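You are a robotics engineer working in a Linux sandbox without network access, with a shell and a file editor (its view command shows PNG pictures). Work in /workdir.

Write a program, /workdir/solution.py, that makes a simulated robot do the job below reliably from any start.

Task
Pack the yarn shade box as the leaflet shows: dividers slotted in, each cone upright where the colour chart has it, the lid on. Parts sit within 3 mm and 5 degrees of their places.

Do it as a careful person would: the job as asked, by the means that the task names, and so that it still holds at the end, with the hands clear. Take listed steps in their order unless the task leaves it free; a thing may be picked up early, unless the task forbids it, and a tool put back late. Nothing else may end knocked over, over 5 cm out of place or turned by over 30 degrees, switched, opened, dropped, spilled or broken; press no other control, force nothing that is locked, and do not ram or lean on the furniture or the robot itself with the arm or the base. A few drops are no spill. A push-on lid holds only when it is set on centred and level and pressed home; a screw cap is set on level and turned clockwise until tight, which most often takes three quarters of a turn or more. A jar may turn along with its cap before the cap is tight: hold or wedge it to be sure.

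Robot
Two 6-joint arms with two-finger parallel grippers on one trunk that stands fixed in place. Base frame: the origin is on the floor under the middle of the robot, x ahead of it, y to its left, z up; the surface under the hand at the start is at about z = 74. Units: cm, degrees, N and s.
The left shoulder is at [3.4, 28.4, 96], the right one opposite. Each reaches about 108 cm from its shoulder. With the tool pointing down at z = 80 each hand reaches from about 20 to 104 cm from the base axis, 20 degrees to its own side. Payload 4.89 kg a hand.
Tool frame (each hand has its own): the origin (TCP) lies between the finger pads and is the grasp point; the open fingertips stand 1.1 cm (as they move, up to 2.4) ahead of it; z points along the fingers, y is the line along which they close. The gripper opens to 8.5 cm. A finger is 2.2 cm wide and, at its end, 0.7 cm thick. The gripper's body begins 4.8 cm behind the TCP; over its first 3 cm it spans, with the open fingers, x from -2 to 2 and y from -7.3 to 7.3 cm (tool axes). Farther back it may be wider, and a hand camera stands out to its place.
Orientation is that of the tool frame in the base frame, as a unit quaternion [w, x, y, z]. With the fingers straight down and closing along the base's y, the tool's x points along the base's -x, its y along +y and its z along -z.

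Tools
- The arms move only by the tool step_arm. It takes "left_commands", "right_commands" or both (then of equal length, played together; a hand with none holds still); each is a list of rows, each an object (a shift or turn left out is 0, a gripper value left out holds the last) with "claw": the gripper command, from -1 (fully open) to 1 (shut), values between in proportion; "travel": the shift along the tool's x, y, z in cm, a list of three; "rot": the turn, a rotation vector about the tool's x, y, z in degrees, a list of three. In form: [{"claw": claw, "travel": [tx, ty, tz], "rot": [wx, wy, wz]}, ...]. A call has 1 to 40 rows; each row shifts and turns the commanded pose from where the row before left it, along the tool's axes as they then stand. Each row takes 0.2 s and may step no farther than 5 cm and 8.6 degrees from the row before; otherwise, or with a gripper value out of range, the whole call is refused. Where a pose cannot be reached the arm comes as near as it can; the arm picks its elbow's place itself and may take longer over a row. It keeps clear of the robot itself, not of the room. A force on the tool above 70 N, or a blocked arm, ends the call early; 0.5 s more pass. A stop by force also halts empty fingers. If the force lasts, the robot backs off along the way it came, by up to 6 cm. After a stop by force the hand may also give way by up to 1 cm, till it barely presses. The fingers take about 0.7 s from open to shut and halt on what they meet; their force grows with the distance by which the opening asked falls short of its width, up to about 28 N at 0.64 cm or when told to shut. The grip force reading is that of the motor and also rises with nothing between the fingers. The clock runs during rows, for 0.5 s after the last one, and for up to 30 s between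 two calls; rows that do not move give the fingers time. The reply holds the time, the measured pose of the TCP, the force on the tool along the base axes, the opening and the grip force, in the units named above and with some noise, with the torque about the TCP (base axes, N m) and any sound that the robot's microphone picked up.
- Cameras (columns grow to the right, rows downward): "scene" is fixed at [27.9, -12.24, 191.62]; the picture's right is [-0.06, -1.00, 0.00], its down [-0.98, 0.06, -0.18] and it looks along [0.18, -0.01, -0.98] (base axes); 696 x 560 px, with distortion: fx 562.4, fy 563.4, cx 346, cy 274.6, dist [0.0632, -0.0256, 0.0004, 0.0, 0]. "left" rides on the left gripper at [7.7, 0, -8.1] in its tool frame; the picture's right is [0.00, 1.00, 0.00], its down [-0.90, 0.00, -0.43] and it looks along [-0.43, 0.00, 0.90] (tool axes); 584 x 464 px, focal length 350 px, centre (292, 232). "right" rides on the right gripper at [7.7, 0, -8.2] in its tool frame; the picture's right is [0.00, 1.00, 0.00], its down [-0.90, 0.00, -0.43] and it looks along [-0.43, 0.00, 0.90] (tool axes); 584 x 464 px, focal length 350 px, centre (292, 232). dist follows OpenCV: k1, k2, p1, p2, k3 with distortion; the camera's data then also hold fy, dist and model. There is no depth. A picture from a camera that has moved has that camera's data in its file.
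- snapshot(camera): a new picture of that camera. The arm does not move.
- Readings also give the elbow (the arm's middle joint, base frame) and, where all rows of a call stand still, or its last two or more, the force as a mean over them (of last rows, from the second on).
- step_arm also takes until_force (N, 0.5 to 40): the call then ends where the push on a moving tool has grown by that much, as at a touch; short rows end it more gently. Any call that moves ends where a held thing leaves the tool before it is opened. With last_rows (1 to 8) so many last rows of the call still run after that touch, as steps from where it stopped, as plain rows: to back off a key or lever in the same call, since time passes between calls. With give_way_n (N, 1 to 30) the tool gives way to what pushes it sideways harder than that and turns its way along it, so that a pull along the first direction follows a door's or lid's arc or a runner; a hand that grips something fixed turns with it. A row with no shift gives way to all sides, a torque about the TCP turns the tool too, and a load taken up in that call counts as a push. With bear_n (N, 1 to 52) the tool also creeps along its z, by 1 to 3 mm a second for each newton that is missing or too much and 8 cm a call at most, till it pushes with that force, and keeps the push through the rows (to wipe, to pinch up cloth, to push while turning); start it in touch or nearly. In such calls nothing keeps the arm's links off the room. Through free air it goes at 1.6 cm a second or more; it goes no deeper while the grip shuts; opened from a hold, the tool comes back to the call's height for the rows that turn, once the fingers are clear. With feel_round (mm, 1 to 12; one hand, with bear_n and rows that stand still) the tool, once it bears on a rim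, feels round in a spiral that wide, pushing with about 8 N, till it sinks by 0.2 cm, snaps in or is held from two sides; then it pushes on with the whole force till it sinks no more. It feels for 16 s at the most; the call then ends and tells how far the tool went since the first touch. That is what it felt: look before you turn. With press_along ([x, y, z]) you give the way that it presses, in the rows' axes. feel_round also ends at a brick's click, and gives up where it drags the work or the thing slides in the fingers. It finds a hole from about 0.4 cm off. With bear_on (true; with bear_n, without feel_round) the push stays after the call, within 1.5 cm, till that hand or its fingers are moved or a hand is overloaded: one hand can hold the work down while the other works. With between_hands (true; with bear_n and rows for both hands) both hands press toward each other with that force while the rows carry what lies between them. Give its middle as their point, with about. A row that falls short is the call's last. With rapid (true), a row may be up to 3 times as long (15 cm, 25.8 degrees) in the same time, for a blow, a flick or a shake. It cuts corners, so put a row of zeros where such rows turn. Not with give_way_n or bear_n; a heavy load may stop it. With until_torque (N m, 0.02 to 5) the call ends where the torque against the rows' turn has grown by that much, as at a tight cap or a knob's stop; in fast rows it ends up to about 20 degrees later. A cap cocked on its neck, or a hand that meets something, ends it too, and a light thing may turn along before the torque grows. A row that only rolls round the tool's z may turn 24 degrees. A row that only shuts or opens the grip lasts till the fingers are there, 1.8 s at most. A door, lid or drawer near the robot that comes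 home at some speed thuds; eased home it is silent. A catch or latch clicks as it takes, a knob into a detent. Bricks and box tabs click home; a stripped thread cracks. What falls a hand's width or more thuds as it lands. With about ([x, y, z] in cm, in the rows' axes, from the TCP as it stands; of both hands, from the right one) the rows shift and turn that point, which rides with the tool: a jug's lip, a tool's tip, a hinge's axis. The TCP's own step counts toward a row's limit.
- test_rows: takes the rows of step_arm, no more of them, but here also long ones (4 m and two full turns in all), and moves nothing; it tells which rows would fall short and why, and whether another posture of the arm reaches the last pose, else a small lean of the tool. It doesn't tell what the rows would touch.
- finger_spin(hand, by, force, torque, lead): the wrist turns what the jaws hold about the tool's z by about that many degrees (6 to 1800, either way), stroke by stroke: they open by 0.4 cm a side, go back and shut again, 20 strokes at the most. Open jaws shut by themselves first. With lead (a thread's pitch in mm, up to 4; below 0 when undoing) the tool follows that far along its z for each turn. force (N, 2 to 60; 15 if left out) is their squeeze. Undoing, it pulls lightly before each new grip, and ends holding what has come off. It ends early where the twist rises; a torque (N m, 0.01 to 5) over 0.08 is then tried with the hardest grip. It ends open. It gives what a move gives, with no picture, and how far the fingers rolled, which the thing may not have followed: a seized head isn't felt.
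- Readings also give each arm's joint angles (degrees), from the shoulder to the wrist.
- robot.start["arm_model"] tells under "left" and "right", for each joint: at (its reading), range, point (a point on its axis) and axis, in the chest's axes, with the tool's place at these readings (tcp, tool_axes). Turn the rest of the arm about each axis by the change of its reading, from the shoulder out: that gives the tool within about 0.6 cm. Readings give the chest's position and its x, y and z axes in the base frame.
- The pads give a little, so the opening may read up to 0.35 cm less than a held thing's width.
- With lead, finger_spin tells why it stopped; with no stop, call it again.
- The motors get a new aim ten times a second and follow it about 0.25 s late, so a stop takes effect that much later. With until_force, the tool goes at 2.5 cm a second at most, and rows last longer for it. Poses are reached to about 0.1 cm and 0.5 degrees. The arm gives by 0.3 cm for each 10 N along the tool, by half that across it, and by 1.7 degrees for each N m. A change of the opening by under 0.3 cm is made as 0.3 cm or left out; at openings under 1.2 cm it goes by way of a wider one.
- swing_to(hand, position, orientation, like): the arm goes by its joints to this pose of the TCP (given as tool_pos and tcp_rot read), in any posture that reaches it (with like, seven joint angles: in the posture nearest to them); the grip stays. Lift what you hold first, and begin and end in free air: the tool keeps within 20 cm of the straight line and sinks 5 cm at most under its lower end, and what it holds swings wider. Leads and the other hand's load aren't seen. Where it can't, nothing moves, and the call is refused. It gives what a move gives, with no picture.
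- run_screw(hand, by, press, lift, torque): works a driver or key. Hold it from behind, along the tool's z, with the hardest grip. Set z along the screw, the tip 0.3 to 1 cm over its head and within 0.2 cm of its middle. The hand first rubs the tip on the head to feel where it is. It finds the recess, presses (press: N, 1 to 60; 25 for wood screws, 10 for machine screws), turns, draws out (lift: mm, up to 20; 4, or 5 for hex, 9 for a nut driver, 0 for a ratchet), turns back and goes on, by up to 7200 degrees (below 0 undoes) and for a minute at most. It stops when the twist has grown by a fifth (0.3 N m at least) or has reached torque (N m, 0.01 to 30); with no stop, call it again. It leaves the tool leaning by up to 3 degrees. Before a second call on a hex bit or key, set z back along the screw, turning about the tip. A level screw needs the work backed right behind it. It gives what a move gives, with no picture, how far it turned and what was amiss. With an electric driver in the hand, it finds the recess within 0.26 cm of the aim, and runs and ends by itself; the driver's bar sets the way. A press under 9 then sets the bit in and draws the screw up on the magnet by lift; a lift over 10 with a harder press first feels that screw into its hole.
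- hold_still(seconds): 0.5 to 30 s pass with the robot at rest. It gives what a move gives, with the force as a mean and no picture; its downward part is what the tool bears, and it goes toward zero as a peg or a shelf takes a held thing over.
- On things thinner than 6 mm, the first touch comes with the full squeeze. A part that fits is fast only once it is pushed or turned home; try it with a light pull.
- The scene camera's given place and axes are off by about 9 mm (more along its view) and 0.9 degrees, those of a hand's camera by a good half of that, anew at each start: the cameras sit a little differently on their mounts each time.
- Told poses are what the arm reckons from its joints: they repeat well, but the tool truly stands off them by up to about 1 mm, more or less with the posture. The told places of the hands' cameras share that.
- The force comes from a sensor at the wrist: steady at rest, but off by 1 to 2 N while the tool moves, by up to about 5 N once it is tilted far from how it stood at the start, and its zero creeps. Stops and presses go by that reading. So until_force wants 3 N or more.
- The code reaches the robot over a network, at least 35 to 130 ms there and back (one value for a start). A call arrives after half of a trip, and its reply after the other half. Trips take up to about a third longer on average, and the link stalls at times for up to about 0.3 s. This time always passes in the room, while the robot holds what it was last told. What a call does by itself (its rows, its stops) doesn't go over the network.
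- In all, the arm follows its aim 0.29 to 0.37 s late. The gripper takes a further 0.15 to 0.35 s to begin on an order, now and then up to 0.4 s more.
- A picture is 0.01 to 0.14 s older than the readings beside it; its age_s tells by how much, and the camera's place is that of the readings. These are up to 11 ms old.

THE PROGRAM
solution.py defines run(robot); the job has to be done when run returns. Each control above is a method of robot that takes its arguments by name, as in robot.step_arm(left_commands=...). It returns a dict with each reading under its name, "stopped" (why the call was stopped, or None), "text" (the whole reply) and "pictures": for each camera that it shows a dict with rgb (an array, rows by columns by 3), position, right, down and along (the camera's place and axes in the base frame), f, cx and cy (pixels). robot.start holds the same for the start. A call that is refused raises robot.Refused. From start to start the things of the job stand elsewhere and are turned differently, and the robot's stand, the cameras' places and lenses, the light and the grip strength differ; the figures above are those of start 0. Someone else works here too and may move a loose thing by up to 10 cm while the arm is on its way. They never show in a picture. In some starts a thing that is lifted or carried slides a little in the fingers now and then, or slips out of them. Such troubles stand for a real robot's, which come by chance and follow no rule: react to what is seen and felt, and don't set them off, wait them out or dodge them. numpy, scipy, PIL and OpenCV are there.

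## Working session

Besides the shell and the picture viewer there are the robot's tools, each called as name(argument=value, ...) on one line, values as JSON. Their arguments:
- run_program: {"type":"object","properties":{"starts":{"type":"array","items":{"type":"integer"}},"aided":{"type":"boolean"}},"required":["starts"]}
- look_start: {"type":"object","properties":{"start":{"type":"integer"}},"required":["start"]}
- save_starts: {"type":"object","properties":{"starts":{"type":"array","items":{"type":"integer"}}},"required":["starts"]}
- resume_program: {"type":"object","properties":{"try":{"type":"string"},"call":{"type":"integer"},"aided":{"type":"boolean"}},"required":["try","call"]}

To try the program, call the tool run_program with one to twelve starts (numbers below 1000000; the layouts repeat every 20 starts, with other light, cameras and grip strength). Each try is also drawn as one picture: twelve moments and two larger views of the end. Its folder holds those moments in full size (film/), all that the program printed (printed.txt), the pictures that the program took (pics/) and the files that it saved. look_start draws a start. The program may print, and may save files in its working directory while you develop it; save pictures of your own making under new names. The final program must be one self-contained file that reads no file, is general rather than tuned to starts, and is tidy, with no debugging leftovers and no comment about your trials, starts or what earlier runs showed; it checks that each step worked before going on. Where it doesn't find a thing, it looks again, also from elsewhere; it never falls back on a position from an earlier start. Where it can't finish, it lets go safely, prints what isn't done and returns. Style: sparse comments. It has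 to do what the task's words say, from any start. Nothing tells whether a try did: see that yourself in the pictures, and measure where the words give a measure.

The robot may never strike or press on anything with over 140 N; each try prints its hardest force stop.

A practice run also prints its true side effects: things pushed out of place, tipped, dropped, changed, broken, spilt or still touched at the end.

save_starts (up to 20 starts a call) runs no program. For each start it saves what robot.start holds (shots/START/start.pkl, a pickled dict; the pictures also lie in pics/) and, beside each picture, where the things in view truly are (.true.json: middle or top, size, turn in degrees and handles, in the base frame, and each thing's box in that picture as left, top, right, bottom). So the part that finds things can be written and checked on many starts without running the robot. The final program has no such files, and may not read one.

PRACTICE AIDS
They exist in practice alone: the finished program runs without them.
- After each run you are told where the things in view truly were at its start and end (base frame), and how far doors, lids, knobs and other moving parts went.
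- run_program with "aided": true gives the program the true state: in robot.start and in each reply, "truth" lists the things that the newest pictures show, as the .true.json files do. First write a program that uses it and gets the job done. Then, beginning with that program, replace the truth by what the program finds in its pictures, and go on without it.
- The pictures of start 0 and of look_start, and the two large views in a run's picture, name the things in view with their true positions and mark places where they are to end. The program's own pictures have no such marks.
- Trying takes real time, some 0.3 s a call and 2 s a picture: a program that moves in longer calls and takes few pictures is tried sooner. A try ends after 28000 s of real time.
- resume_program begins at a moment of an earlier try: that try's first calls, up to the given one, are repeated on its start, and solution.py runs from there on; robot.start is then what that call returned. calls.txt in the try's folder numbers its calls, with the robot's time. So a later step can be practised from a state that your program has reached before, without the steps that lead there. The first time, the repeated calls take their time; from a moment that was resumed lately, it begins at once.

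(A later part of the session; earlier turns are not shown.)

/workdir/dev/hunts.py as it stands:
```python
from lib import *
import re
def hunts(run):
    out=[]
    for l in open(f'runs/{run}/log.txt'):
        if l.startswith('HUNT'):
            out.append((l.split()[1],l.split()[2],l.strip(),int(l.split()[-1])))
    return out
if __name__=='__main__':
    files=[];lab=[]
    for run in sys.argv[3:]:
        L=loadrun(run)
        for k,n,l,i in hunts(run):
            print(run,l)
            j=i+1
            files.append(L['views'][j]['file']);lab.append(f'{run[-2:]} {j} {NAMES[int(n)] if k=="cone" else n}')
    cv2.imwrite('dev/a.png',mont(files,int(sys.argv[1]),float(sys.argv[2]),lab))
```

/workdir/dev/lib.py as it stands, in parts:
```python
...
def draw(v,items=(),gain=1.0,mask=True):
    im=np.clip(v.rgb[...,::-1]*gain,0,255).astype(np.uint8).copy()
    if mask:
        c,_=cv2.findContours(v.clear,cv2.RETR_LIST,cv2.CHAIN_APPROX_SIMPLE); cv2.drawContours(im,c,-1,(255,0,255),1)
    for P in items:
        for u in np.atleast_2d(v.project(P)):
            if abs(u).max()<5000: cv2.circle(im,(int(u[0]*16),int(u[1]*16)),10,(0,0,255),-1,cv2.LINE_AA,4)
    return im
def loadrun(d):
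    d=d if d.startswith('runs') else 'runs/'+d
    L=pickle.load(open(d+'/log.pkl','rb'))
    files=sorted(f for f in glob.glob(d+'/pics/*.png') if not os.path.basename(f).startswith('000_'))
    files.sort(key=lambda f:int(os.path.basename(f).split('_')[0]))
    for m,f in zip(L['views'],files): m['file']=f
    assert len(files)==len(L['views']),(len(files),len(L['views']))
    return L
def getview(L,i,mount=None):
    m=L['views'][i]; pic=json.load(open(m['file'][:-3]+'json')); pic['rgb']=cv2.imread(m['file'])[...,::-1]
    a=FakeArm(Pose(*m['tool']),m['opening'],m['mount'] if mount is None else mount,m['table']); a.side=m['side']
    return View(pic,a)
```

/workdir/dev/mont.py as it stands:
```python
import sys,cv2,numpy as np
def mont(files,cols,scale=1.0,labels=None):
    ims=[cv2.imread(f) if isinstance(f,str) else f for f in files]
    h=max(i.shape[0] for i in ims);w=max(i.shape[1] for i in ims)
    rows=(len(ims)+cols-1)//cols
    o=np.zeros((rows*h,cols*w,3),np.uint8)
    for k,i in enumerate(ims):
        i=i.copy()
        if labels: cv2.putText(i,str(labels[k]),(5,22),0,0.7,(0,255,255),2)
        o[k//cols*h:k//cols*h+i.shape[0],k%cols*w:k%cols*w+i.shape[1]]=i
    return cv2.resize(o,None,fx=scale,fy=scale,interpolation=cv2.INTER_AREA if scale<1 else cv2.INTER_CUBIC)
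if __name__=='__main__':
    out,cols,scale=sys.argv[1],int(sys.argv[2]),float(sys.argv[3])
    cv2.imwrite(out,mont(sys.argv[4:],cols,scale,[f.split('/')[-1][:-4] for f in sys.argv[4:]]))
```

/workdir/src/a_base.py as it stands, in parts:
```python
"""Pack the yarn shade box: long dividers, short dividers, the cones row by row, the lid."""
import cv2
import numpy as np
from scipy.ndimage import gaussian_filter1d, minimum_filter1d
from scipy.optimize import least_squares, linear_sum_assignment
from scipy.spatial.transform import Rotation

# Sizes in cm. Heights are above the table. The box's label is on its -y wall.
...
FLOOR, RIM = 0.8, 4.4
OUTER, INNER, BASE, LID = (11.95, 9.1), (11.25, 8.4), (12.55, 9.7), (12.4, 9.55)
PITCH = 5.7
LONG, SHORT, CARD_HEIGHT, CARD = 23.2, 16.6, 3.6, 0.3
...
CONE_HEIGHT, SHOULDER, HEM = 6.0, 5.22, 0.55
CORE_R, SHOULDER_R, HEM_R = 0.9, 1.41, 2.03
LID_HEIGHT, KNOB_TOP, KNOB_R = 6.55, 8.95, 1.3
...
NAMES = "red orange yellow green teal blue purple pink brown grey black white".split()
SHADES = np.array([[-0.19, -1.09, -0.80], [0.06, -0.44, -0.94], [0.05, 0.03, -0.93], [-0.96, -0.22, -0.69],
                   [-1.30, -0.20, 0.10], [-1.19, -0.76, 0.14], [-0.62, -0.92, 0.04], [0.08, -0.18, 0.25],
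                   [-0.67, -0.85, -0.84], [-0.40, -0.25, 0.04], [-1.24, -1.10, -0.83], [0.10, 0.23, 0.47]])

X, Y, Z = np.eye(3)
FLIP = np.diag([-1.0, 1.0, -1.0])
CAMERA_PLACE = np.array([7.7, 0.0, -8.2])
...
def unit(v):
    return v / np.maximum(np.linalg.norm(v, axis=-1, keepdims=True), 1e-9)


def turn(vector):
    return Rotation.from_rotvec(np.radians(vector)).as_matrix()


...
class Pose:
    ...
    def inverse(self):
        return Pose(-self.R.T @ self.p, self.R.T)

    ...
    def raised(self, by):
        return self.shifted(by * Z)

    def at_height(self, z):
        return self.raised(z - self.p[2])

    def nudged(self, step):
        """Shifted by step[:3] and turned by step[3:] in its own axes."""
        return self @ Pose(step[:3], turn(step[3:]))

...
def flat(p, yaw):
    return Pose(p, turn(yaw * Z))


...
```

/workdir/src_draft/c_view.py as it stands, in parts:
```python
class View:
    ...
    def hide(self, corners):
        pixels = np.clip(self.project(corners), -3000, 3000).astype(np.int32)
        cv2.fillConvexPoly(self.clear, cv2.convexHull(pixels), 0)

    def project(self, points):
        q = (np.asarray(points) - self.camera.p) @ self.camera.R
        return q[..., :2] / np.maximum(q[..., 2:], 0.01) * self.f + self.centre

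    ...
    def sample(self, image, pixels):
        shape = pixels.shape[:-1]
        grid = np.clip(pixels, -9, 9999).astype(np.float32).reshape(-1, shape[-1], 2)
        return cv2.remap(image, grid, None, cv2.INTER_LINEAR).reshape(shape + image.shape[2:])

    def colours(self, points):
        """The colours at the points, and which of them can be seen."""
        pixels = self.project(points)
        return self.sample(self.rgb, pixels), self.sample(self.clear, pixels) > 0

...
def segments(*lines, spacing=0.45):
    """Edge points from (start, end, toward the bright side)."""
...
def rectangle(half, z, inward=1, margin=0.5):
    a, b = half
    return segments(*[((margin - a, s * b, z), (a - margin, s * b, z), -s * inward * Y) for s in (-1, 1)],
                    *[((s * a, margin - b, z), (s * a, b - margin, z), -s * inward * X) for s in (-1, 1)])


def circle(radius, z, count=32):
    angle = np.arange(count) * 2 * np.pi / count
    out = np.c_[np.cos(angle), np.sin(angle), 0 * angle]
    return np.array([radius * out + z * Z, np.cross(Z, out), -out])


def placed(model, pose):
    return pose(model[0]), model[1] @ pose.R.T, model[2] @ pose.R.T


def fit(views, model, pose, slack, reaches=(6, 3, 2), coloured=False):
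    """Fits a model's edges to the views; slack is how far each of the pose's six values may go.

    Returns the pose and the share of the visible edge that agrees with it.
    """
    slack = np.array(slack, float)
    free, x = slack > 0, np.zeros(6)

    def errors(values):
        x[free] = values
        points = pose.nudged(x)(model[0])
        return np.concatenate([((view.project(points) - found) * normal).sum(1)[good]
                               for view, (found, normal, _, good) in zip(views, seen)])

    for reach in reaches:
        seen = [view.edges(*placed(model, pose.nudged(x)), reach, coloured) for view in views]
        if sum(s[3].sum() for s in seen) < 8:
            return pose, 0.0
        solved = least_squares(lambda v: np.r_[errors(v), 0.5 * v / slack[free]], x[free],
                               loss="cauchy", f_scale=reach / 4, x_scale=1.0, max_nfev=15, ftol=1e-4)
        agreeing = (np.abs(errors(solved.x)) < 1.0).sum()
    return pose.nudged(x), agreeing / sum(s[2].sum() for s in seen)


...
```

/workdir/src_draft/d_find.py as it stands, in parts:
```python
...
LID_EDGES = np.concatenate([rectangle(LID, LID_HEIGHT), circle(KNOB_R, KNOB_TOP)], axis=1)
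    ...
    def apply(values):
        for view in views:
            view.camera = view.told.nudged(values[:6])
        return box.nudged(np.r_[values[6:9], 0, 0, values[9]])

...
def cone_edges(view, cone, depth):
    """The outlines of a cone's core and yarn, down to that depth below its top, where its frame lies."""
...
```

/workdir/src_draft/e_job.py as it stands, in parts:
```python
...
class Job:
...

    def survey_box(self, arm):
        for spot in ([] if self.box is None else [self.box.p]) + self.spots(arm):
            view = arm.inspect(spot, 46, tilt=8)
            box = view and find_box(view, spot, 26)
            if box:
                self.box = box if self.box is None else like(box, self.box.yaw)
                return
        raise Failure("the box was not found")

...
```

View /workdir/dev/a.png

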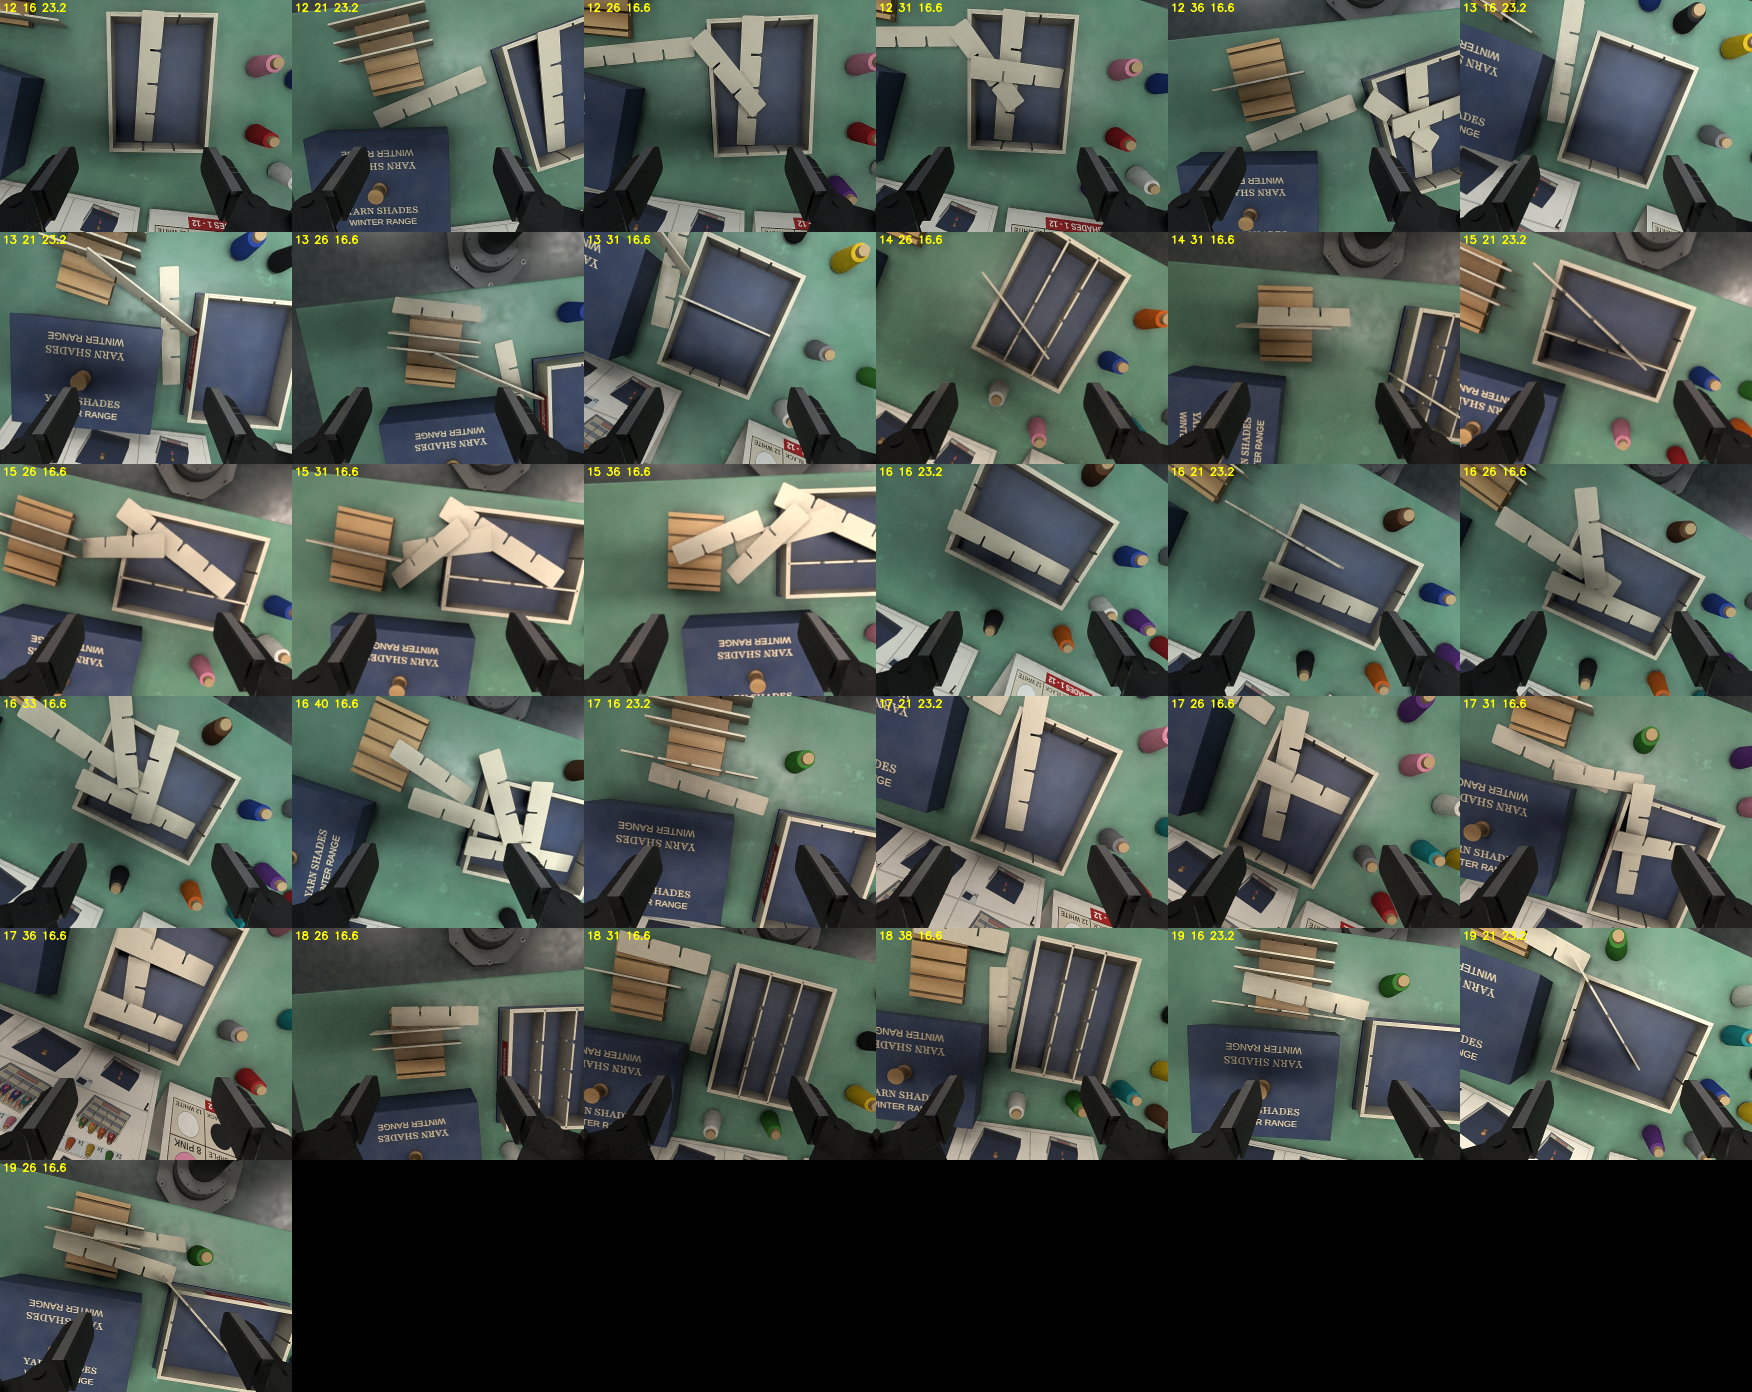

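```bash
cd /workdir; cat > dev/t5.py <<'E'
from lib import *
def crop(run,i,p,r=70,s=3):
    L=loadrun(run); v=getview(L,i); u=v.project(np.array(p,float)).astype(int)
    im=cv2.imread(L['views'][i]['file']); im=cv2.copyMakeBorder(im,200,200,200,200,cv2.BORDER_CONSTANT)
    return cv2.resize(im[u[1]+200-r:u[1]+200+r,u[0]+200-r:u[0]+200+r],None,fx=s,fy=s,interpolation=cv2.INTER_CUBIC)
rows=[np.hstack([crop('008_start10',i,[78,11.3,75.7]) for i in (73,74,75)]),
      np.hstack([crop('008_start9',i,[75,4,78]) if 0 else crop('008_start9',i,[75.4,-2.3,78]) for i in (63,64,65)]),
      np.hstack([crop('009_start14',i,[45.3,-27.6,76.4],105,2) for i in (30,31,32)])]
cv2.imwrite('dev/a.png',np.vstack(rows))
L=loadrun('008_start8')
for t in L['views'][20]['truth']:
    if 'div' in t['name']: print(t)
L=loadrun('009_start14')
for t in L['views'][31]['truth']:
    if 'div' in t['name']: print(t)
E
python3 dev/t5.py
```

```text
{'name': 'long divider', 'centre': [56.3, -40.6, 76.4], 'size': [23.2, 0.3, 3.6], 'yaw': -103.0, 'tilt': 64, 'foot_top_z': [75.4, 77.3]}
{'name': 'long divider', 'centre': [58.0, -41.0, 76.4], 'size': [23.2, 0.3, 3.6], 'yaw': -103.0, 'tilt': 7, 'foot_top_z': [74.6, 78.2]}
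{'name': 'short divider', 'centre': [46.1, -38.2, 76.4], 'size': [16.6, 0.3, 3.6], 'yaw': -103.0, 'tilt': 0, 'foot_top_z': [74.6, 78.2]}
{'name': 'short divider', 'centre': [49.0, -38.9, 76.4], 'size': [16.6, 0.3, 3.6], 'yaw': -103.0, 'tilt': 0, 'foot_top_z': [74.6, 78.2]}
{'name': 'short divider', 'centre': [52.0, -39.5, 76.4], 'size': [16.6, 0.3, 3.6], 'yaw': -103.0, 'tilt': 0, 'foot_top_z': [74.6, 78.2]}
{'name': 'long divider', 'centre': [54.6, -2.6, 76.6], 'size': [23.2, 0.3, 3.6], 'yaw': -4.0, 'tilt': 0, 'foot_top_z': [74.8, 78.4]}
{'name': 'long divider', 'centre': [55.1, 3.0, 76.6], 'size': [23.2, 0.3, 3.6], 'yaw': -4.0, 'tilt': 0, 'foot_top_z': [74.8, 78.4]}
{'name': 'short divider', 'centre': [57.9, -4.4, 80.2], 'size': [16.6, 0.3, 3.6], 'yaw': 62.0, 'tilt': 0, 'foot_top_z': [78.4, 82.0]}
{'name': 'short divider', 'centre': [45.3, -27.6, 76.4], 'size': [16.6, 0.3, 3.6], 'yaw': -87.0, 'tilt': 63, 'foot_top_z': [75.2, 77.7]}
{'name': 'short divider', 'centre': [47.2, -31.1, 76.4], 'size': [16.6, 0.3, 3.6], 'yaw': -87.0, 'tilt': 7, 'foot_top_z': [74.6, 78.2]}
```

View /workdir/dev/a.png

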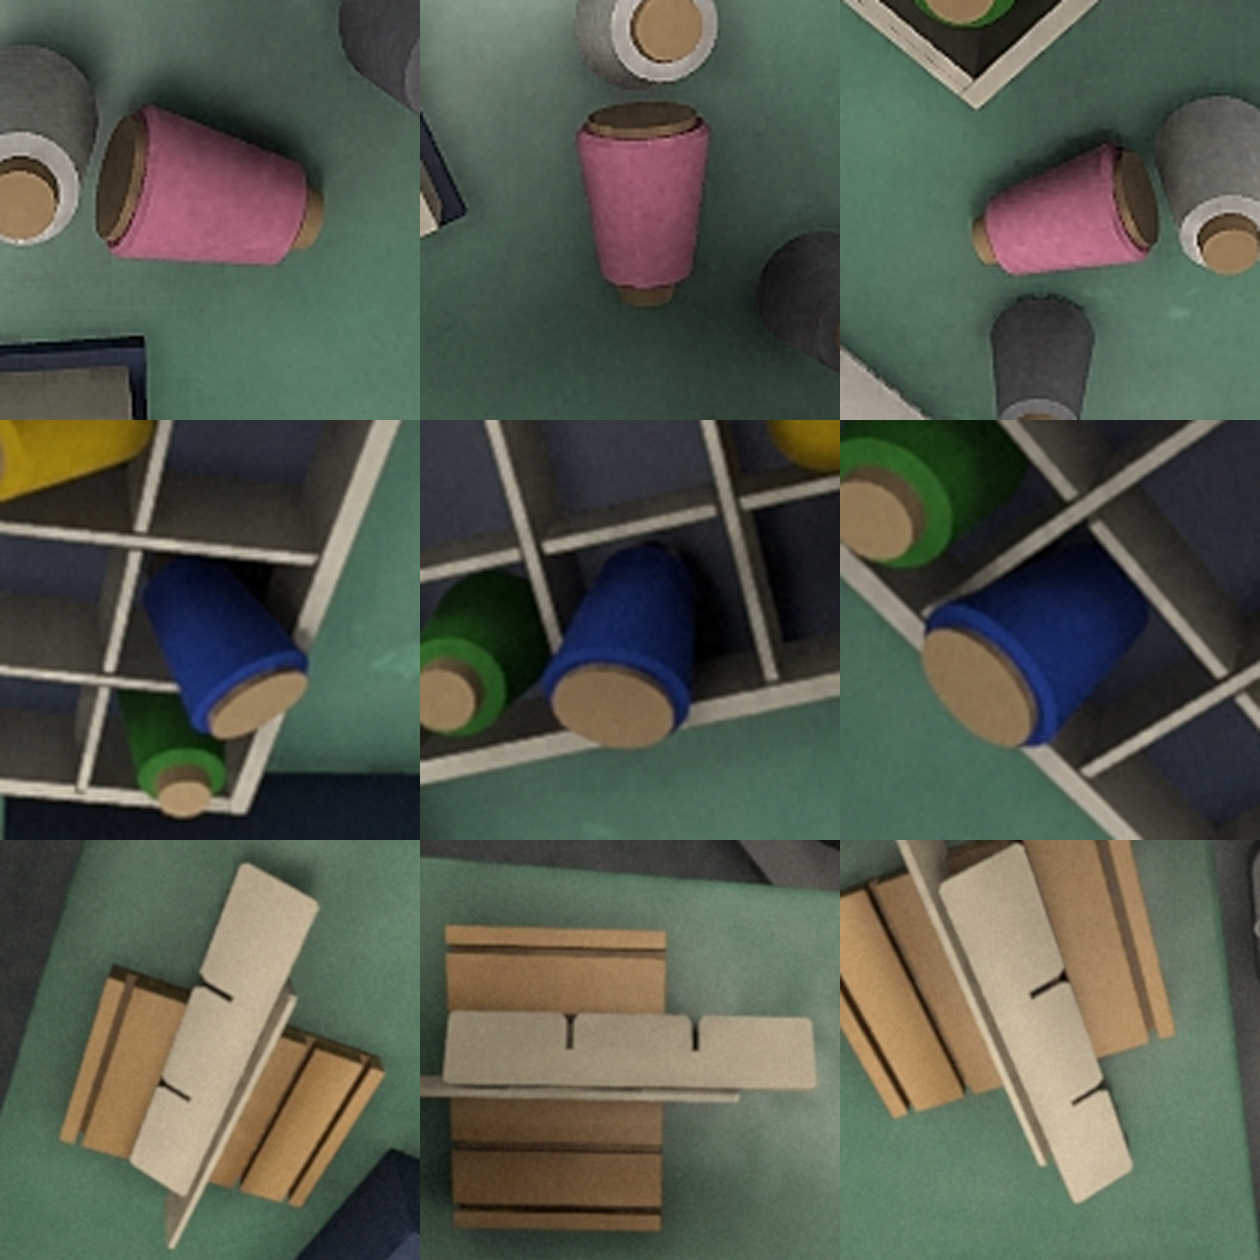

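```bash
cd /workdir; mkdir -p old; mv src/e_job.py old/e_job_draft.py
python3 - <<'E'
s=open('src/a_base.py').read()
s=s.replace('''import cv2
import numpy as np
''','''from itertools import product

import cv2
import numpy as np
''')
s=s.replace("from scipy.optimize import least_squares, linear_sum_assignment\n","from scipy.optimize import least_squares\nfrom scipy.spatial import Delaunay, cKDTree\n")
s=s.replace('''
X, Y, Z = np.eye(3)''','''CREAM, TAN, NAVY, BENCH = range(12, 16)

X, Y, Z = np.eye(3)''')
open('src/a_base.py','w').write(s)
E
cat > src/e_things.py <<'E'


class Slab:
    def __init__(self, half, low, high, paint, middle=(0, 0)):
        self.low, self.high = np.r_[np.subtract(middle, half), low], np.r_[np.add(middle, half), high]
        self.corners = np.array(list(product(*zip(self.low, self.high))))
        self.paint = paint

    def skin(self, spacing):
        """Rows of surface point, normal times area, paint."""
        size, rows = self.high - self.low, []
        counts = np.ceil(size / spacing)
        ticks = [low + (np.arange(n) + 0.5) * s / n for low, s, n in zip(self.low, size, counts)]
        for axis, (sign, end) in product(range(3), ((-1, self.low), (1, self.high))):
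            points = list(product(*ticks[:axis], [end[axis]], *ticks[axis + 1:]))
            normal = sign * np.eye(3)[axis] * size.prod() / size[axis] / len(points)
            rows += [[*point, *normal, self.paint] for point in points]
        return np.array(rows)

    def outline(self, eye):
        facing = np.array([eye < self.low, eye > self.high])
        ends, lines = np.array([self.low, self.high]), []
        for axis, i, j in product(range(3), (0, 1), (0, 1)):
            a, b = (axis + 1) % 3, (axis + 2) % 3
            if facing[i, a] != facing[j, b] and self.high[axis] - self.low[axis] > 1:
                line = np.array([self.low + 0.4, self.high - 0.4])
                line[:, a], line[:, b] = ends[i, a], ends[j, b]
                lines.append((*line, ends.mean(0) - line.mean(0)))
        return segments(*lines)


class Lathe:
    def __init__(self, *profile):
        """The profile runs from the top to the bottom as (radius, z, paint up to there)."""
        self.profile = np.array(profile, float)
        self.corners = np.concatenate([circle(r, z, 12)[0] for r, z, _ in profile])
        self.paint = int(profile[len(profile) // 2][2])

    def skin(self, spacing):
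        rows = []
        for start, end in zip(self.profile, self.profile[1:]):
            rings = int(np.ceil(np.linalg.norm((end - start)[:2]) / spacing))
            dr, dz, _ = (end - start) / rings
            for ring in np.arange(rings) + 0.5:
                radius = start[0] + ring * dr
                points, _, inward = circle(radius, start[1] + ring * dz, int(2 * np.pi * radius / spacing) + 2)
                normals = (dr * Z + dz * inward) * 2 * np.pi * radius / len(points)
                rows.append(np.c_[points, normals, np.full(len(points), end[2])])
        return np.concatenate(rows)


class Thing:
    """A rigid thing with its last known pose."""

    def __init__(self, name, *pieces):
        self.name, self.pieces, self.pose = name, pieces, None
        self.points = self.skin(0.4)[:, :3]
        self.middle = (self.points.min(0) + self.points.max(0)) / 2

    def skin(self, spacing):
        return np.concatenate([piece.skin(spacing) for piece in self.pieces])

    def hide_in(self, view, pose):
        for piece in self.pieces:
            view.hide(pose(piece.corners))


def new_box():
    half, middle = np.subtract(OUTER, INNER) / 2, np.add(OUTER, INNER) / 2
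    walls = [Slab((half[0], OUTER[1]), FLOOR, RIM, CREAM, (s * middle[0], 0)) for s in (-1, 1)]
    walls += [Slab((OUTER[0], half[1]), FLOOR, RIM, CREAM, (0, s * middle[1])) for s in (-1, 1)]
    return Thing("box", *walls, Slab(BASE, 0, FLOOR, NAVY))


class Card(Thing):
    """A divider. Its frame lies in the middle of its top edge, x along it."""
    grain = 1.2

    def __init__(self, length):
        name = "long divider" if length == LONG else "short divider"
        super().__init__(name, Slab((length / 2, CARD / 2), -CARD_HEIGHT, 0, CREAM))
        self.length = length

    def edges(self, view, pose):
        return self.pieces[0].outline(pose.inverse()(view.camera.p))

    def turns(self, rng, count):
        roll = rng.choice([0, 60, 90, 90, 120], count) + rng.normal(0, 8, count)
        return Rotation.from_euler("ZYX", np.c_[rng.uniform(0, 180, count), rng.normal(0, 9, count), roll], True)

    def righted(self, views, pose):
        """Tells the top edge from the bottom edge by the notches."""
        places, depth = ((-1, 0, 1), -0.9) if self.length == LONG else ((-0.5, 0.5), 0.9 - CARD_HEIGHT)
        points = np.array([[(n * PITCH + x, 0, depth + z) for x in np.linspace(-0.9, 0.9, 19)]
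                           for n in places for z in (-0.4, 0, 0.4)])

        def notches(pose):
            total = 0.0
            for view in views:
                rgb, seen = view.colours(pose(points))
                light = np.log(rgb + 10)
                odd = np.linalg.norm(light - light[:, [0]], axis=2), np.linalg.norm(light - light[:, [-1]], axis=2)
                total += np.minimum(np.minimum(*odd)[:, 5:-5].max(1), 0.5) @ seen.all(1)
            return total

        flipped = pose @ Pose(-CARD_HEIGHT * Z, turn(180 * X))
        return max(pose, flipped, key=notches)


class Cone(Thing):
    """A cone of yarn. Its frame lies on top of its core."""
    grain = 0.8

    def __init__(self, shade):
        step, foot = SHOULDER - CONE_HEIGHT, 0.35 - CONE_HEIGHT
        super().__init__(NAMES[shade] + " cone", Lathe(
            (0, 0, TAN), (CORE_R, 0, TAN), (CORE_R, step, TAN), (SHOULDER_R, step, shade),
            (HEM_R, HEM - CONE_HEIGHT, shade), (FOOT_R, foot, shade), (FOOT_R, -CONE_HEIGHT, TAN),
            (0, -CONE_HEIGHT, TAN)))

    def edges(self, view, pose):
        return cone_edges(view, pose, CONE_HEIGHT)

    def turns(self, rng, count):
        return Rotation.from_quat(rng.normal(size=(count, 4)))

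    def righted(self, views, pose):
        return pose


class Lid(Thing):
    """Its frame lies in the middle of its lower edge."""
    grain = 2.2

    def __init__(self):
        knob = Lathe((0, KNOB_TOP, TAN), (KNOB_R, KNOB_TOP, TAN), (KNOB_R, LID_HEIGHT, TAN))
        super().__init__("lid", Slab(LID, 0, LID_HEIGHT, NAVY), knob)

    def edges(self, view, pose):
        return LID_EDGES

    def turns(self, rng, count):
        return Rotation.from_euler("ZYX", np.c_[rng.uniform(0, 180, count), rng.normal(0, 12, (count, 2))], True)

    def righted(self, views, pose):
        return pose
E
cat > src/f_search.py <<'E'


def palette_of(views, box):
    """The RGB of every paint in this camera, from the rim and floor of the empty box and the bench around it."""
    def colour(half, z):
        samples = [view.colours(box(rectangle(half, z)[0])) for view in views]
        return np.median(np.concatenate([rgb[seen] for rgb, seen in samples]), axis=0)

    cream = colour(np.add(OUTER, INNER) / 2, RIM)
    tan = 0.81 * (cream + 10) * np.exp(TAN_OVER_CREAM) - 10
    yarns = np.maximum((tan + 0.15 * tan.mean()) * np.exp(SHADES) - 0.15 * tan.mean(), 2)
    return np.array([*yarns, cream, tan, colour((5, 3), FLOOR), colour(np.add(BASE, 2.5), 0)])


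def likeness(view, paints, others):
    """Maps from -1 to 1 of how well each paint explains the picture; other things count as unknown."""
    palette = view.arm.palette
    rgb, floor = view.rgb[::2, ::2], 0.1 * palette[CREAM].mean()
    apart = {}
    for paint in {*paints, CREAM, TAN, NAVY, BENCH}:
        light = np.clip(rgb.sum(2, keepdims=True) / palette[paint].sum(), 0.2, 1.4)
        apart[paint] = np.linalg.norm(np.log((rgb + floor) / (light * palette[paint] + floor)), axis=2)
    rivals = [apart[paint] for paint in apart if paint not in paints]
    rival = np.minimum(np.min(rivals, axis=0), 0.2 + 0.0 * rgb[..., 0])
    maps = {paint: np.float32(np.clip((rival - apart[paint]) / 0.04, -1, 1)) for paint in paints}
    for thing in others:
        for piece in thing.pieces:
            mask = np.zeros(rgb.shape[:2], np.uint8)
            pixels = np.clip(view.project(thing.pose(piece.corners)) / 2, -3000, 3000)
            cv2.fillConvexPoly(mask, cv2.convexHull(np.int32(pixels)), 1)
            mask = cv2.dilate(mask, np.ones((3, 3), np.uint8)) > 0
            for paint, image in maps.items():
                if piece.paint == paint or piece.paint != NAVY:
                    alike = np.linalg.norm(unit(palette[paint]) - unit(palette[piece.paint])) < 0.07
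                    image[mask] = np.clip(image[mask], -0.3, 0.1 if alike else 1)
    known = view.clear[::2, ::2]
    return {paint: cv2.GaussianBlur(image * known, (0, 0), 1.5) for paint, image in maps.items()}


def search(views, part, others, centre, radius, lowest, rng):
    """The likeliest poses of a part near the centre, from the colours of its surface in all views."""
    skin = part.skin(part.grain)
    points, normals, paints = np.float32(skin[:, :3] - part.middle), np.float32(skin[:, 3:6]), skin[:, 6].astype(int)
    maps = [likeness(view, set(paints), others) for view in views]

    def score(middles, turns):
        R, total = np.float32(turns.as_matrix()), 0.0
        world = points @ R.transpose(0, 2, 1) + np.float32(middles)[:, None]
        for view, images in zip(views, maps):
            toward = np.einsum("ni,nij->nj", unit(view.camera.p - middles), R)
            area, pixels = np.maximum(toward @ normals.T, 0), view.project(world) / 2
            for paint, image in images.items():
                total += (area[:, paints == paint] * view.sample(image, pixels[:, paints == paint])).sum(1)
        return total / len(views) - 10 * np.maximum(lowest - world[..., 2].min(1), 0)

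    cloud = centre + rng.uniform(-1, 1, (60000, 3)) * [radius, radius, 5]
    votes = sum(view.sample(images[part.pieces[0].paint], view.project(cloud.reshape(-1, 100, 3)) / 2).ravel()
                for view, images in zip(views, maps))
    turns = part.turns(rng, 3000)
    anchors = points[rng.integers(len(points), size=3000)] * 0.7
    middles = cloud[rng.choice(np.argsort(-votes)[:300], 3000)] - turns.apply(anchors)
    values = score(middles, turns)
    reach = np.maximum(np.linalg.norm(np.abs(points).max(0) * (1 - np.eye(3)), axis=1), 2)
    for step, keep in zip(np.geomspace(1.2, 0.1, 24), np.geomspace(200, 8, 24).astype(int)):
        order = distinct(values, middles, turns, step)[:keep]
        brood = np.tile(order, 1000 // keep + 4)
        noise = rng.normal(0, step, (len(brood), 6)) * (rng.random((len(brood), 6)) < 0.5)
        noise[:len(order)] = 0
        middles = middles[brood] + turns[brood].apply(noise[:, :3])
        turns = turns[brood] * Rotation.from_rotvec(noise[:, 3:] / reach)
        values = score(middles, turns).reshape(-1, len(order))
        best = values.argmax(0) * len(order) + np.arange(len(order))
        values, middles, turns = values.max(0), middles[best], turns[best]
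    return [(values[i], Pose(middles[i], turns[i].as_matrix()) @ Pose(-part.middle))
            for i in distinct(values, middles, turns, 1.0)]


def distinct(values, middles, turns, cell):
    """Indices from the best value down, without near copies."""
    order = np.argsort(-values)
    keys = np.round(np.c_[middles / (2 * cell), turns.apply(Z) * 1.5][order])
    return order[np.sort(np.unique(keys, axis=0, return_index=True)[1])]
E
sed -i 's/^CORE_R, SHOULDER_R, HEM_R = 0.9, 1.41, 2.03/CORE_R, SHOULDER_R, HEM_R, FOOT_R = 0.9, 1.41, 2.03, 1.7/; s/^CREAM, TAN, NAVY, BENCH = range(12, 16)/TAN_OVER_CREAM = np.array([0.14, 0.022, -0.162])\n&/' src/a_base.py
python3 - <<'E'
s=open('/workdir/src/c_view.py').read()
s=s.replace('''    Returns the pose and the share of the visible edge that agrees with it.
    """
    slack = np.array(slack, float)
    free, x = slack > 0, np.zeros(6)

    def errors(values):
        x[free] = values
        points = pose.nudged(x)(model[0])
        return np.concatenate([((view.project(points) - found) * normal).sum(1)[good]
                               for view, (found, normal, _, good) in zip(views, seen)])

    for reach in reaches:
        seen = [view.edges(*placed(model, pose.nudged(x)), reach, coloured) for view in views]
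''','''    The model may be a function of view and pose. Returns the pose and the share of visible edge that agrees.
    """
    slack = np.array(slack, float)
    free, x = slack > 0, np.zeros(6)

    def errors(values):
        x[free] = values
        now = pose.nudged(x)
        return np.concatenate([((view.project(now(edges[0])) - found) * normal).sum(1)[good]
                               for view, edges, (found, normal, _, good) in zip(views, models, seen)])

    for reach in reaches:
        models = [model(view, pose.nudged(x)) if callable(model) else model for view in views]
        seen = [view.edges(*placed(edges, pose.nudged(x)), reach, coloured) for view, edges in zip(views, models)]
''')
open('/workdir/src/c_view.py','w').write(s)
E
cat > dev/t6.py <<'E'
from hunts import *
def tpose(t):
    return flat(np.array(t['centre']),t['yaw'])
def setup(run):
    L=loadrun(run); pal={}; mount={}; table={}
    for m in L['views']: mount[m['side']]=m['mount']; table[m['side']]=m['table']
    tb=[t for t in L['views'][1]['truth'] if t['name']=='shade box'][0]
    for side in ('left','right'):
        idx=[i for i,m in enumerate(L['views']) if m['side']==side and 'prepare' in ''.join(m['where']) and 'survey_box' not in m['where'] or (m['side']==side and m['where'][1]=='<listcomp>' and m['where'][2]=='prepare')]
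        pal[side]=palette_of([getview(L,i,mount[side]) for i in idx],tpose(tb).at_height(table[side]))
    return L,pal
def cases(runs):
  for run in runs:
    L,pal=setup(run); fallen=[]
    for k,n,l,i in hunts(run):
        views=[getview(L,j) for j in range(i,i+3)]
        for v in views: v.arm.palette=pal[v.arm.side]
        p=np.array([float(x) for x in l[l.rindex('[')+1:l.rindex(']')].split()])
        truth={}
        for j in range(i,i+3):
            for t in L['views'][j]['truth']: truth[(t['name'],tuple(t['centre']))]=t
        yield run,L,k,n,i,views,p,list(truth.values()),fallen
def others_of(truth,fallen,p,k):
    out=list(fallen)
    for t in truth:
        c=np.array(t['centre'])
        if t['name']=='shade box': b=new_box(); b.pose=tpose(t).at_height(74); out.append(b)
        elif 'divider' in t['name'] and t['tilt']<10 and 76.3<c[2]<76.7: b=Card(t['size'][0]); b.pose=tpose(t).raised(1.8); out.append(b)
        elif 'cone' in t['name'] and k=='card': b=Cone(11); b.pose=tpose(t).raised(3); out.append(b)
    return out
if __name__=='__main__':
    ims=[]
    for run,L,k,n,i,views,p,truth,fallen in cases(sys.argv[1:]):
        part=Cone(int(n)) if k=='cone' else Card(float(n))
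        oth=others_of(truth,fallen,p,k); t0=time.time()
        c=search(views,part,oth,np.r_[p[:2],79],16,74,np.random.default_rng(0)); t1=time.time()
        res=[]
        for val,pose in c[:4]:
            f,share=fit(views,part.edges,pose,(1,1,1,15,15,15),(8,5,3,2),True)
            res.append((val,share,f,pose))
        val,share,f,p0=res[0]
        f=part.righted(views,f)
        mid=f(part.middle)
        t=min((t for t in truth if ('cone' in t['name'] if k=='cone' else t['size'][0]==float(n))),key=lambda t:np.linalg.norm(t['centre']-mid))
        print(run[-2:],i,part.name,'t %.1f %.1f'%(t1-t0,time.time()-t1),'err',(mid-t['centre']).round(2),'tilt',round(np.degrees(np.arccos(f.R[2,2]))),t['tilt'],'pre',(p0(part.middle)-mid).round(1),[(round(r[0],1),round(r[1],2)) for r in res])
        if k=='card': part.pose=f; fallen.append(part)
        v=views[1]; im=draw(v,[f(part.edges(v,f)[0]),f(np.zeros(3))],mask=False)
        m=likeness(v,{part.pieces[0].paint,TAN} if k=='cone' else {CREAM},oth)[part.pieces[0].paint]
        ims.append(np.hstack([cv2.resize(im,None,fx=.5,fy=.5,interpolation=cv2.INTER_AREA),cv2.cvtColor(np.uint8(127+127*m),cv2.COLOR_GRAY2BGR)]))
    while len(ims)%3: ims.append(0*ims[0])
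    cv2.imwrite('dev/a.png',np.vstack([np.hstack(ims[i:i+3]) for i in range(0,len(ims),3)]))
E
python3 dev/t6.py 008_start9 008_start10 008_start11
```

```text
t9 43 red cone t 0.7 0.2 err [-0.01 -0.07  0.02] tilt 98 97 pre [ 0.1 -0.   0.1] [(np.float64(8.0), np.float64(0.9)), (np.float64(5.1), np.float64(0.38)), (np.float64(0.9), np.float64(0.19)), (np.float64(0.6), np.float64(0.27))]
t9 47 orange cone t 1.1 0.2 err [ 3.03  6.41 16.14] tilt 84 0 pre [ 1.4 10.4 -4.7] [(np.float64(1.3), np.float64(0.15)), (np.float64(0.6), np.float64(0.3)), (np.float64(0.6), np.float64(0.44)), (np.float64(0.5), np.float64(0.92))]
t9 51 yellow cone t 1.2 0.2 err [ 4.8  -6.36  4.82] tilt 102 0 pre [ 0.3  0.7 -0.2] [(np.float64(1.5), np.float64(0.65)), (np.float64(1.5), np.float64(0.39)), (np.float64(1.4), np.float64(0.4)), (np.float64(1.4), np.float64(0.38))]
t9 59 teal cone t 1.1 0.1 err [-0.52  1.09 13.5 ] tilt 62 0 pre [-0.1 -1.   0.4] [(np.float64(0.3), np.float64(0.75)), (np.float64(0.0), 0.0), (np.float64(0.0), 0.0), (np.float64(0.0), 0.0)]
t9 63 blue cone t 0.6 0.1 err [ 0.03 -0.03  0.13] tilt 152 152 pre [-0.  -0.1 -0.3] [(np.float64(12.5), np.float64(0.72)), (np.float64(10.4), np.float64(0.38)), (np.float64(8.5), np.float64(0.4))]
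t9 75 brown cone t 1.0 0.1 err [-0.03 -0.09 -0.01] tilt 0 0 pre [-0.  0.  0.] [(np.float64(8.5), np.float64(0.95)), (np.float64(2.3), np.float64(0.41)), (np.float64(0.8), np.float64(0.34)), (np.float64(0.8), np.float64(0.32))]
t9 79 grey cone t 1.0 0.2 err [ 0.02 -0.01 -0.04] tilt 0 0 pre [-0.1 -0.   0.1] [(np.float64(7.6), np.float64(0.88)), (np.float64(0.1), np.float64(0.18)), (np.float64(-0.3), np.float64(0.29)), (np.float64(-0.4), np.float64(0.27))]
10 37 red cone t 0.8 0.1 err [-0.01 -0.04  0.81] tilt 0 0 pre [ 0.  -0.  -0.6] [(np.float64(5.3), np.float64(0.73)), (np.float64(2.4), np.float64(0.47)), (np.float64(0.9), np.float64(0.42)), (np.float64(0.8), np.float64(0.35))]
10 41 orange cone t 1.1 0.2 err [-0.03 -0.04  0.02] tilt 0 0 pre [-0.  0.  0.] [(np.float64(2.7), np.float64(0.93)), (np.float64(0.8), np.float64(0.34)), (np.float64(0.8), np.float64(0.4)), (np.float64(0.8), np.float64(0.56))]
10 64 purple cone t 1.1 0.0 err [-0.02 -0.02 -0.  ] tilt 0 0 pre [-0. -0.  0.] [(np.float64(6.3), np.float64(0.97)), (np.float64(0.0), 0.0), (np.float64(0.0), 0.0), (np.float64(0.0), 0.0)]
10 73 pink cone t 0.6 0.2 err [-0.   -0.06  0.02] tilt 97 97 pre [ 0.1 -0.   0. ] [(np.float64(13.2), np.float64(0.82)), (np.float64(10.3), np.float64(0.49)), (np.float64(4.5), np.float64(0.29)), (np.float64(4.3), np.float64(0.31))]
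10 77 brown cone t 0.9 0.2 err [ 0.01  0.04 -0.01] tilt 0 0 pre [ 0. -0.  0.] [(np.float64(8.7), np.float64(0.97)), (np.float64(3.4), np.float64(0.26)), (np.float64(-0.4), np.float64(0.35)), (np.float64(-0.5), np.float64(0.27))]
10 85 black cone t 1.1 0.2 err [-2.86 -4.77  0.01] tilt 0 0 pre [0. 0. 0.] [(np.float64(6.7), np.float64(0.99)), (np.float64(2.7), np.float64(0.15)), (np.float64(2.5), np.float64(0.27)), (np.float64(2.4), np.float64(0.14))]
10 89 white cone t 1.1 0.2 err [14.94 -8.03  2.4 ] tilt 123 97 pre [ 0.7 -0.   0.3] [(np.float64(13.3), np.float64(0.26)), (np.float64(13.3), np.float64(0.28)), (np.float64(13.1), np.float64(0.19)), (np.float64(13.1), np.float64(0.2))]
11 43 orange cone t 0.8 0.2 err [0.17 0.22 0.77] tilt 6 0 pre [-0.1 -0.2 -0.7] [(np.float64(4.9), np.float64(0.6)), (np.float64(1.8), np.float64(0.48)), (np.float64(1.6), np.float64(0.48)), (np.float64(0.8), np.float64(0.32))]
11 51 green cone t 0.8 0.2 err [-0.05  0.01  0.77] tilt 0 0 pre [ 0.   0.1 -0.6] [(np.float64(7.0), np.float64(0.68)), (np.float64(2.7), np.float64(0.4)), (np.float64(2.3), np.float64(0.33)), (np.float64(2.1), np.float64(0.4))]
11 55 teal cone t 1.2 0.0 err [  1.5  -12.89   9.14] tilt 57 0 pre [0. 0. 0.] [(np.float64(0.0), 0.0), (np.float64(0.0), 0.0), (np.float64(0.0), 0.0), (np.float64(0.0), 0.0)]
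11 59 blue cone t 1.2 0.0 err [ 0.02 -0.05 -0.07] tilt 0 0 pre [ 0.  -0.   0.1] [(np.float64(3.5), np.float64(0.99)), (np.float64(0.0), 0.0), (np.float64(0.0), 0.0), (np.float64(0.0), 0.0)]
11 67 pink cone t 0.7 0.1 err [-0.07 -0.04  0.01] tilt 0 0 pre [-0. -0. -0.] [(np.float64(8.1), np.float64(0.92)), (np.float64(-0.5), np.float64(0.37)), (np.float64(-1.1), np.float64(0.19)), (np.float64(-1.4), np.float64(0.18))]
11 76 brown cone t 0.8 0.1 err [-0.18 -0.05  0.63] tilt 18 18 pre [ 0.2 -0.1 -0.5] [(np.float64(9.9), np.float64(0.69)), (np.float64(7.3), np.float64(0.37)), (np.float64(7.2), np.float64(0.39)), (np.float64(6.7), np.float64(0.34))]
11 84 black cone t 0.8 0.1 err [-3.9  -3.8   0.03] tilt 97 97 pre [ 0.1  0.  -0. ] [(np.float64(10.0), np.float64(0.82)), (np.float64(6.8), np.float64(0.45)), (np.float64(5.6), np.float64(0.43)), (np.float64(5.5), np.float64(0.45))]
11 88 white cone t 0.9 0.2 err [-6.91 -9.78  4.37] tilt 40 0 pre [-0.1 -0.1 -0. ] [(np.float64(10.2), np.float64(0.24)), (np.float64(10.2), np.float64(0.21)), (np.float64(10.2), np.float64(0.2)), (np.float64(10.1), np.float64(0.25))]
```

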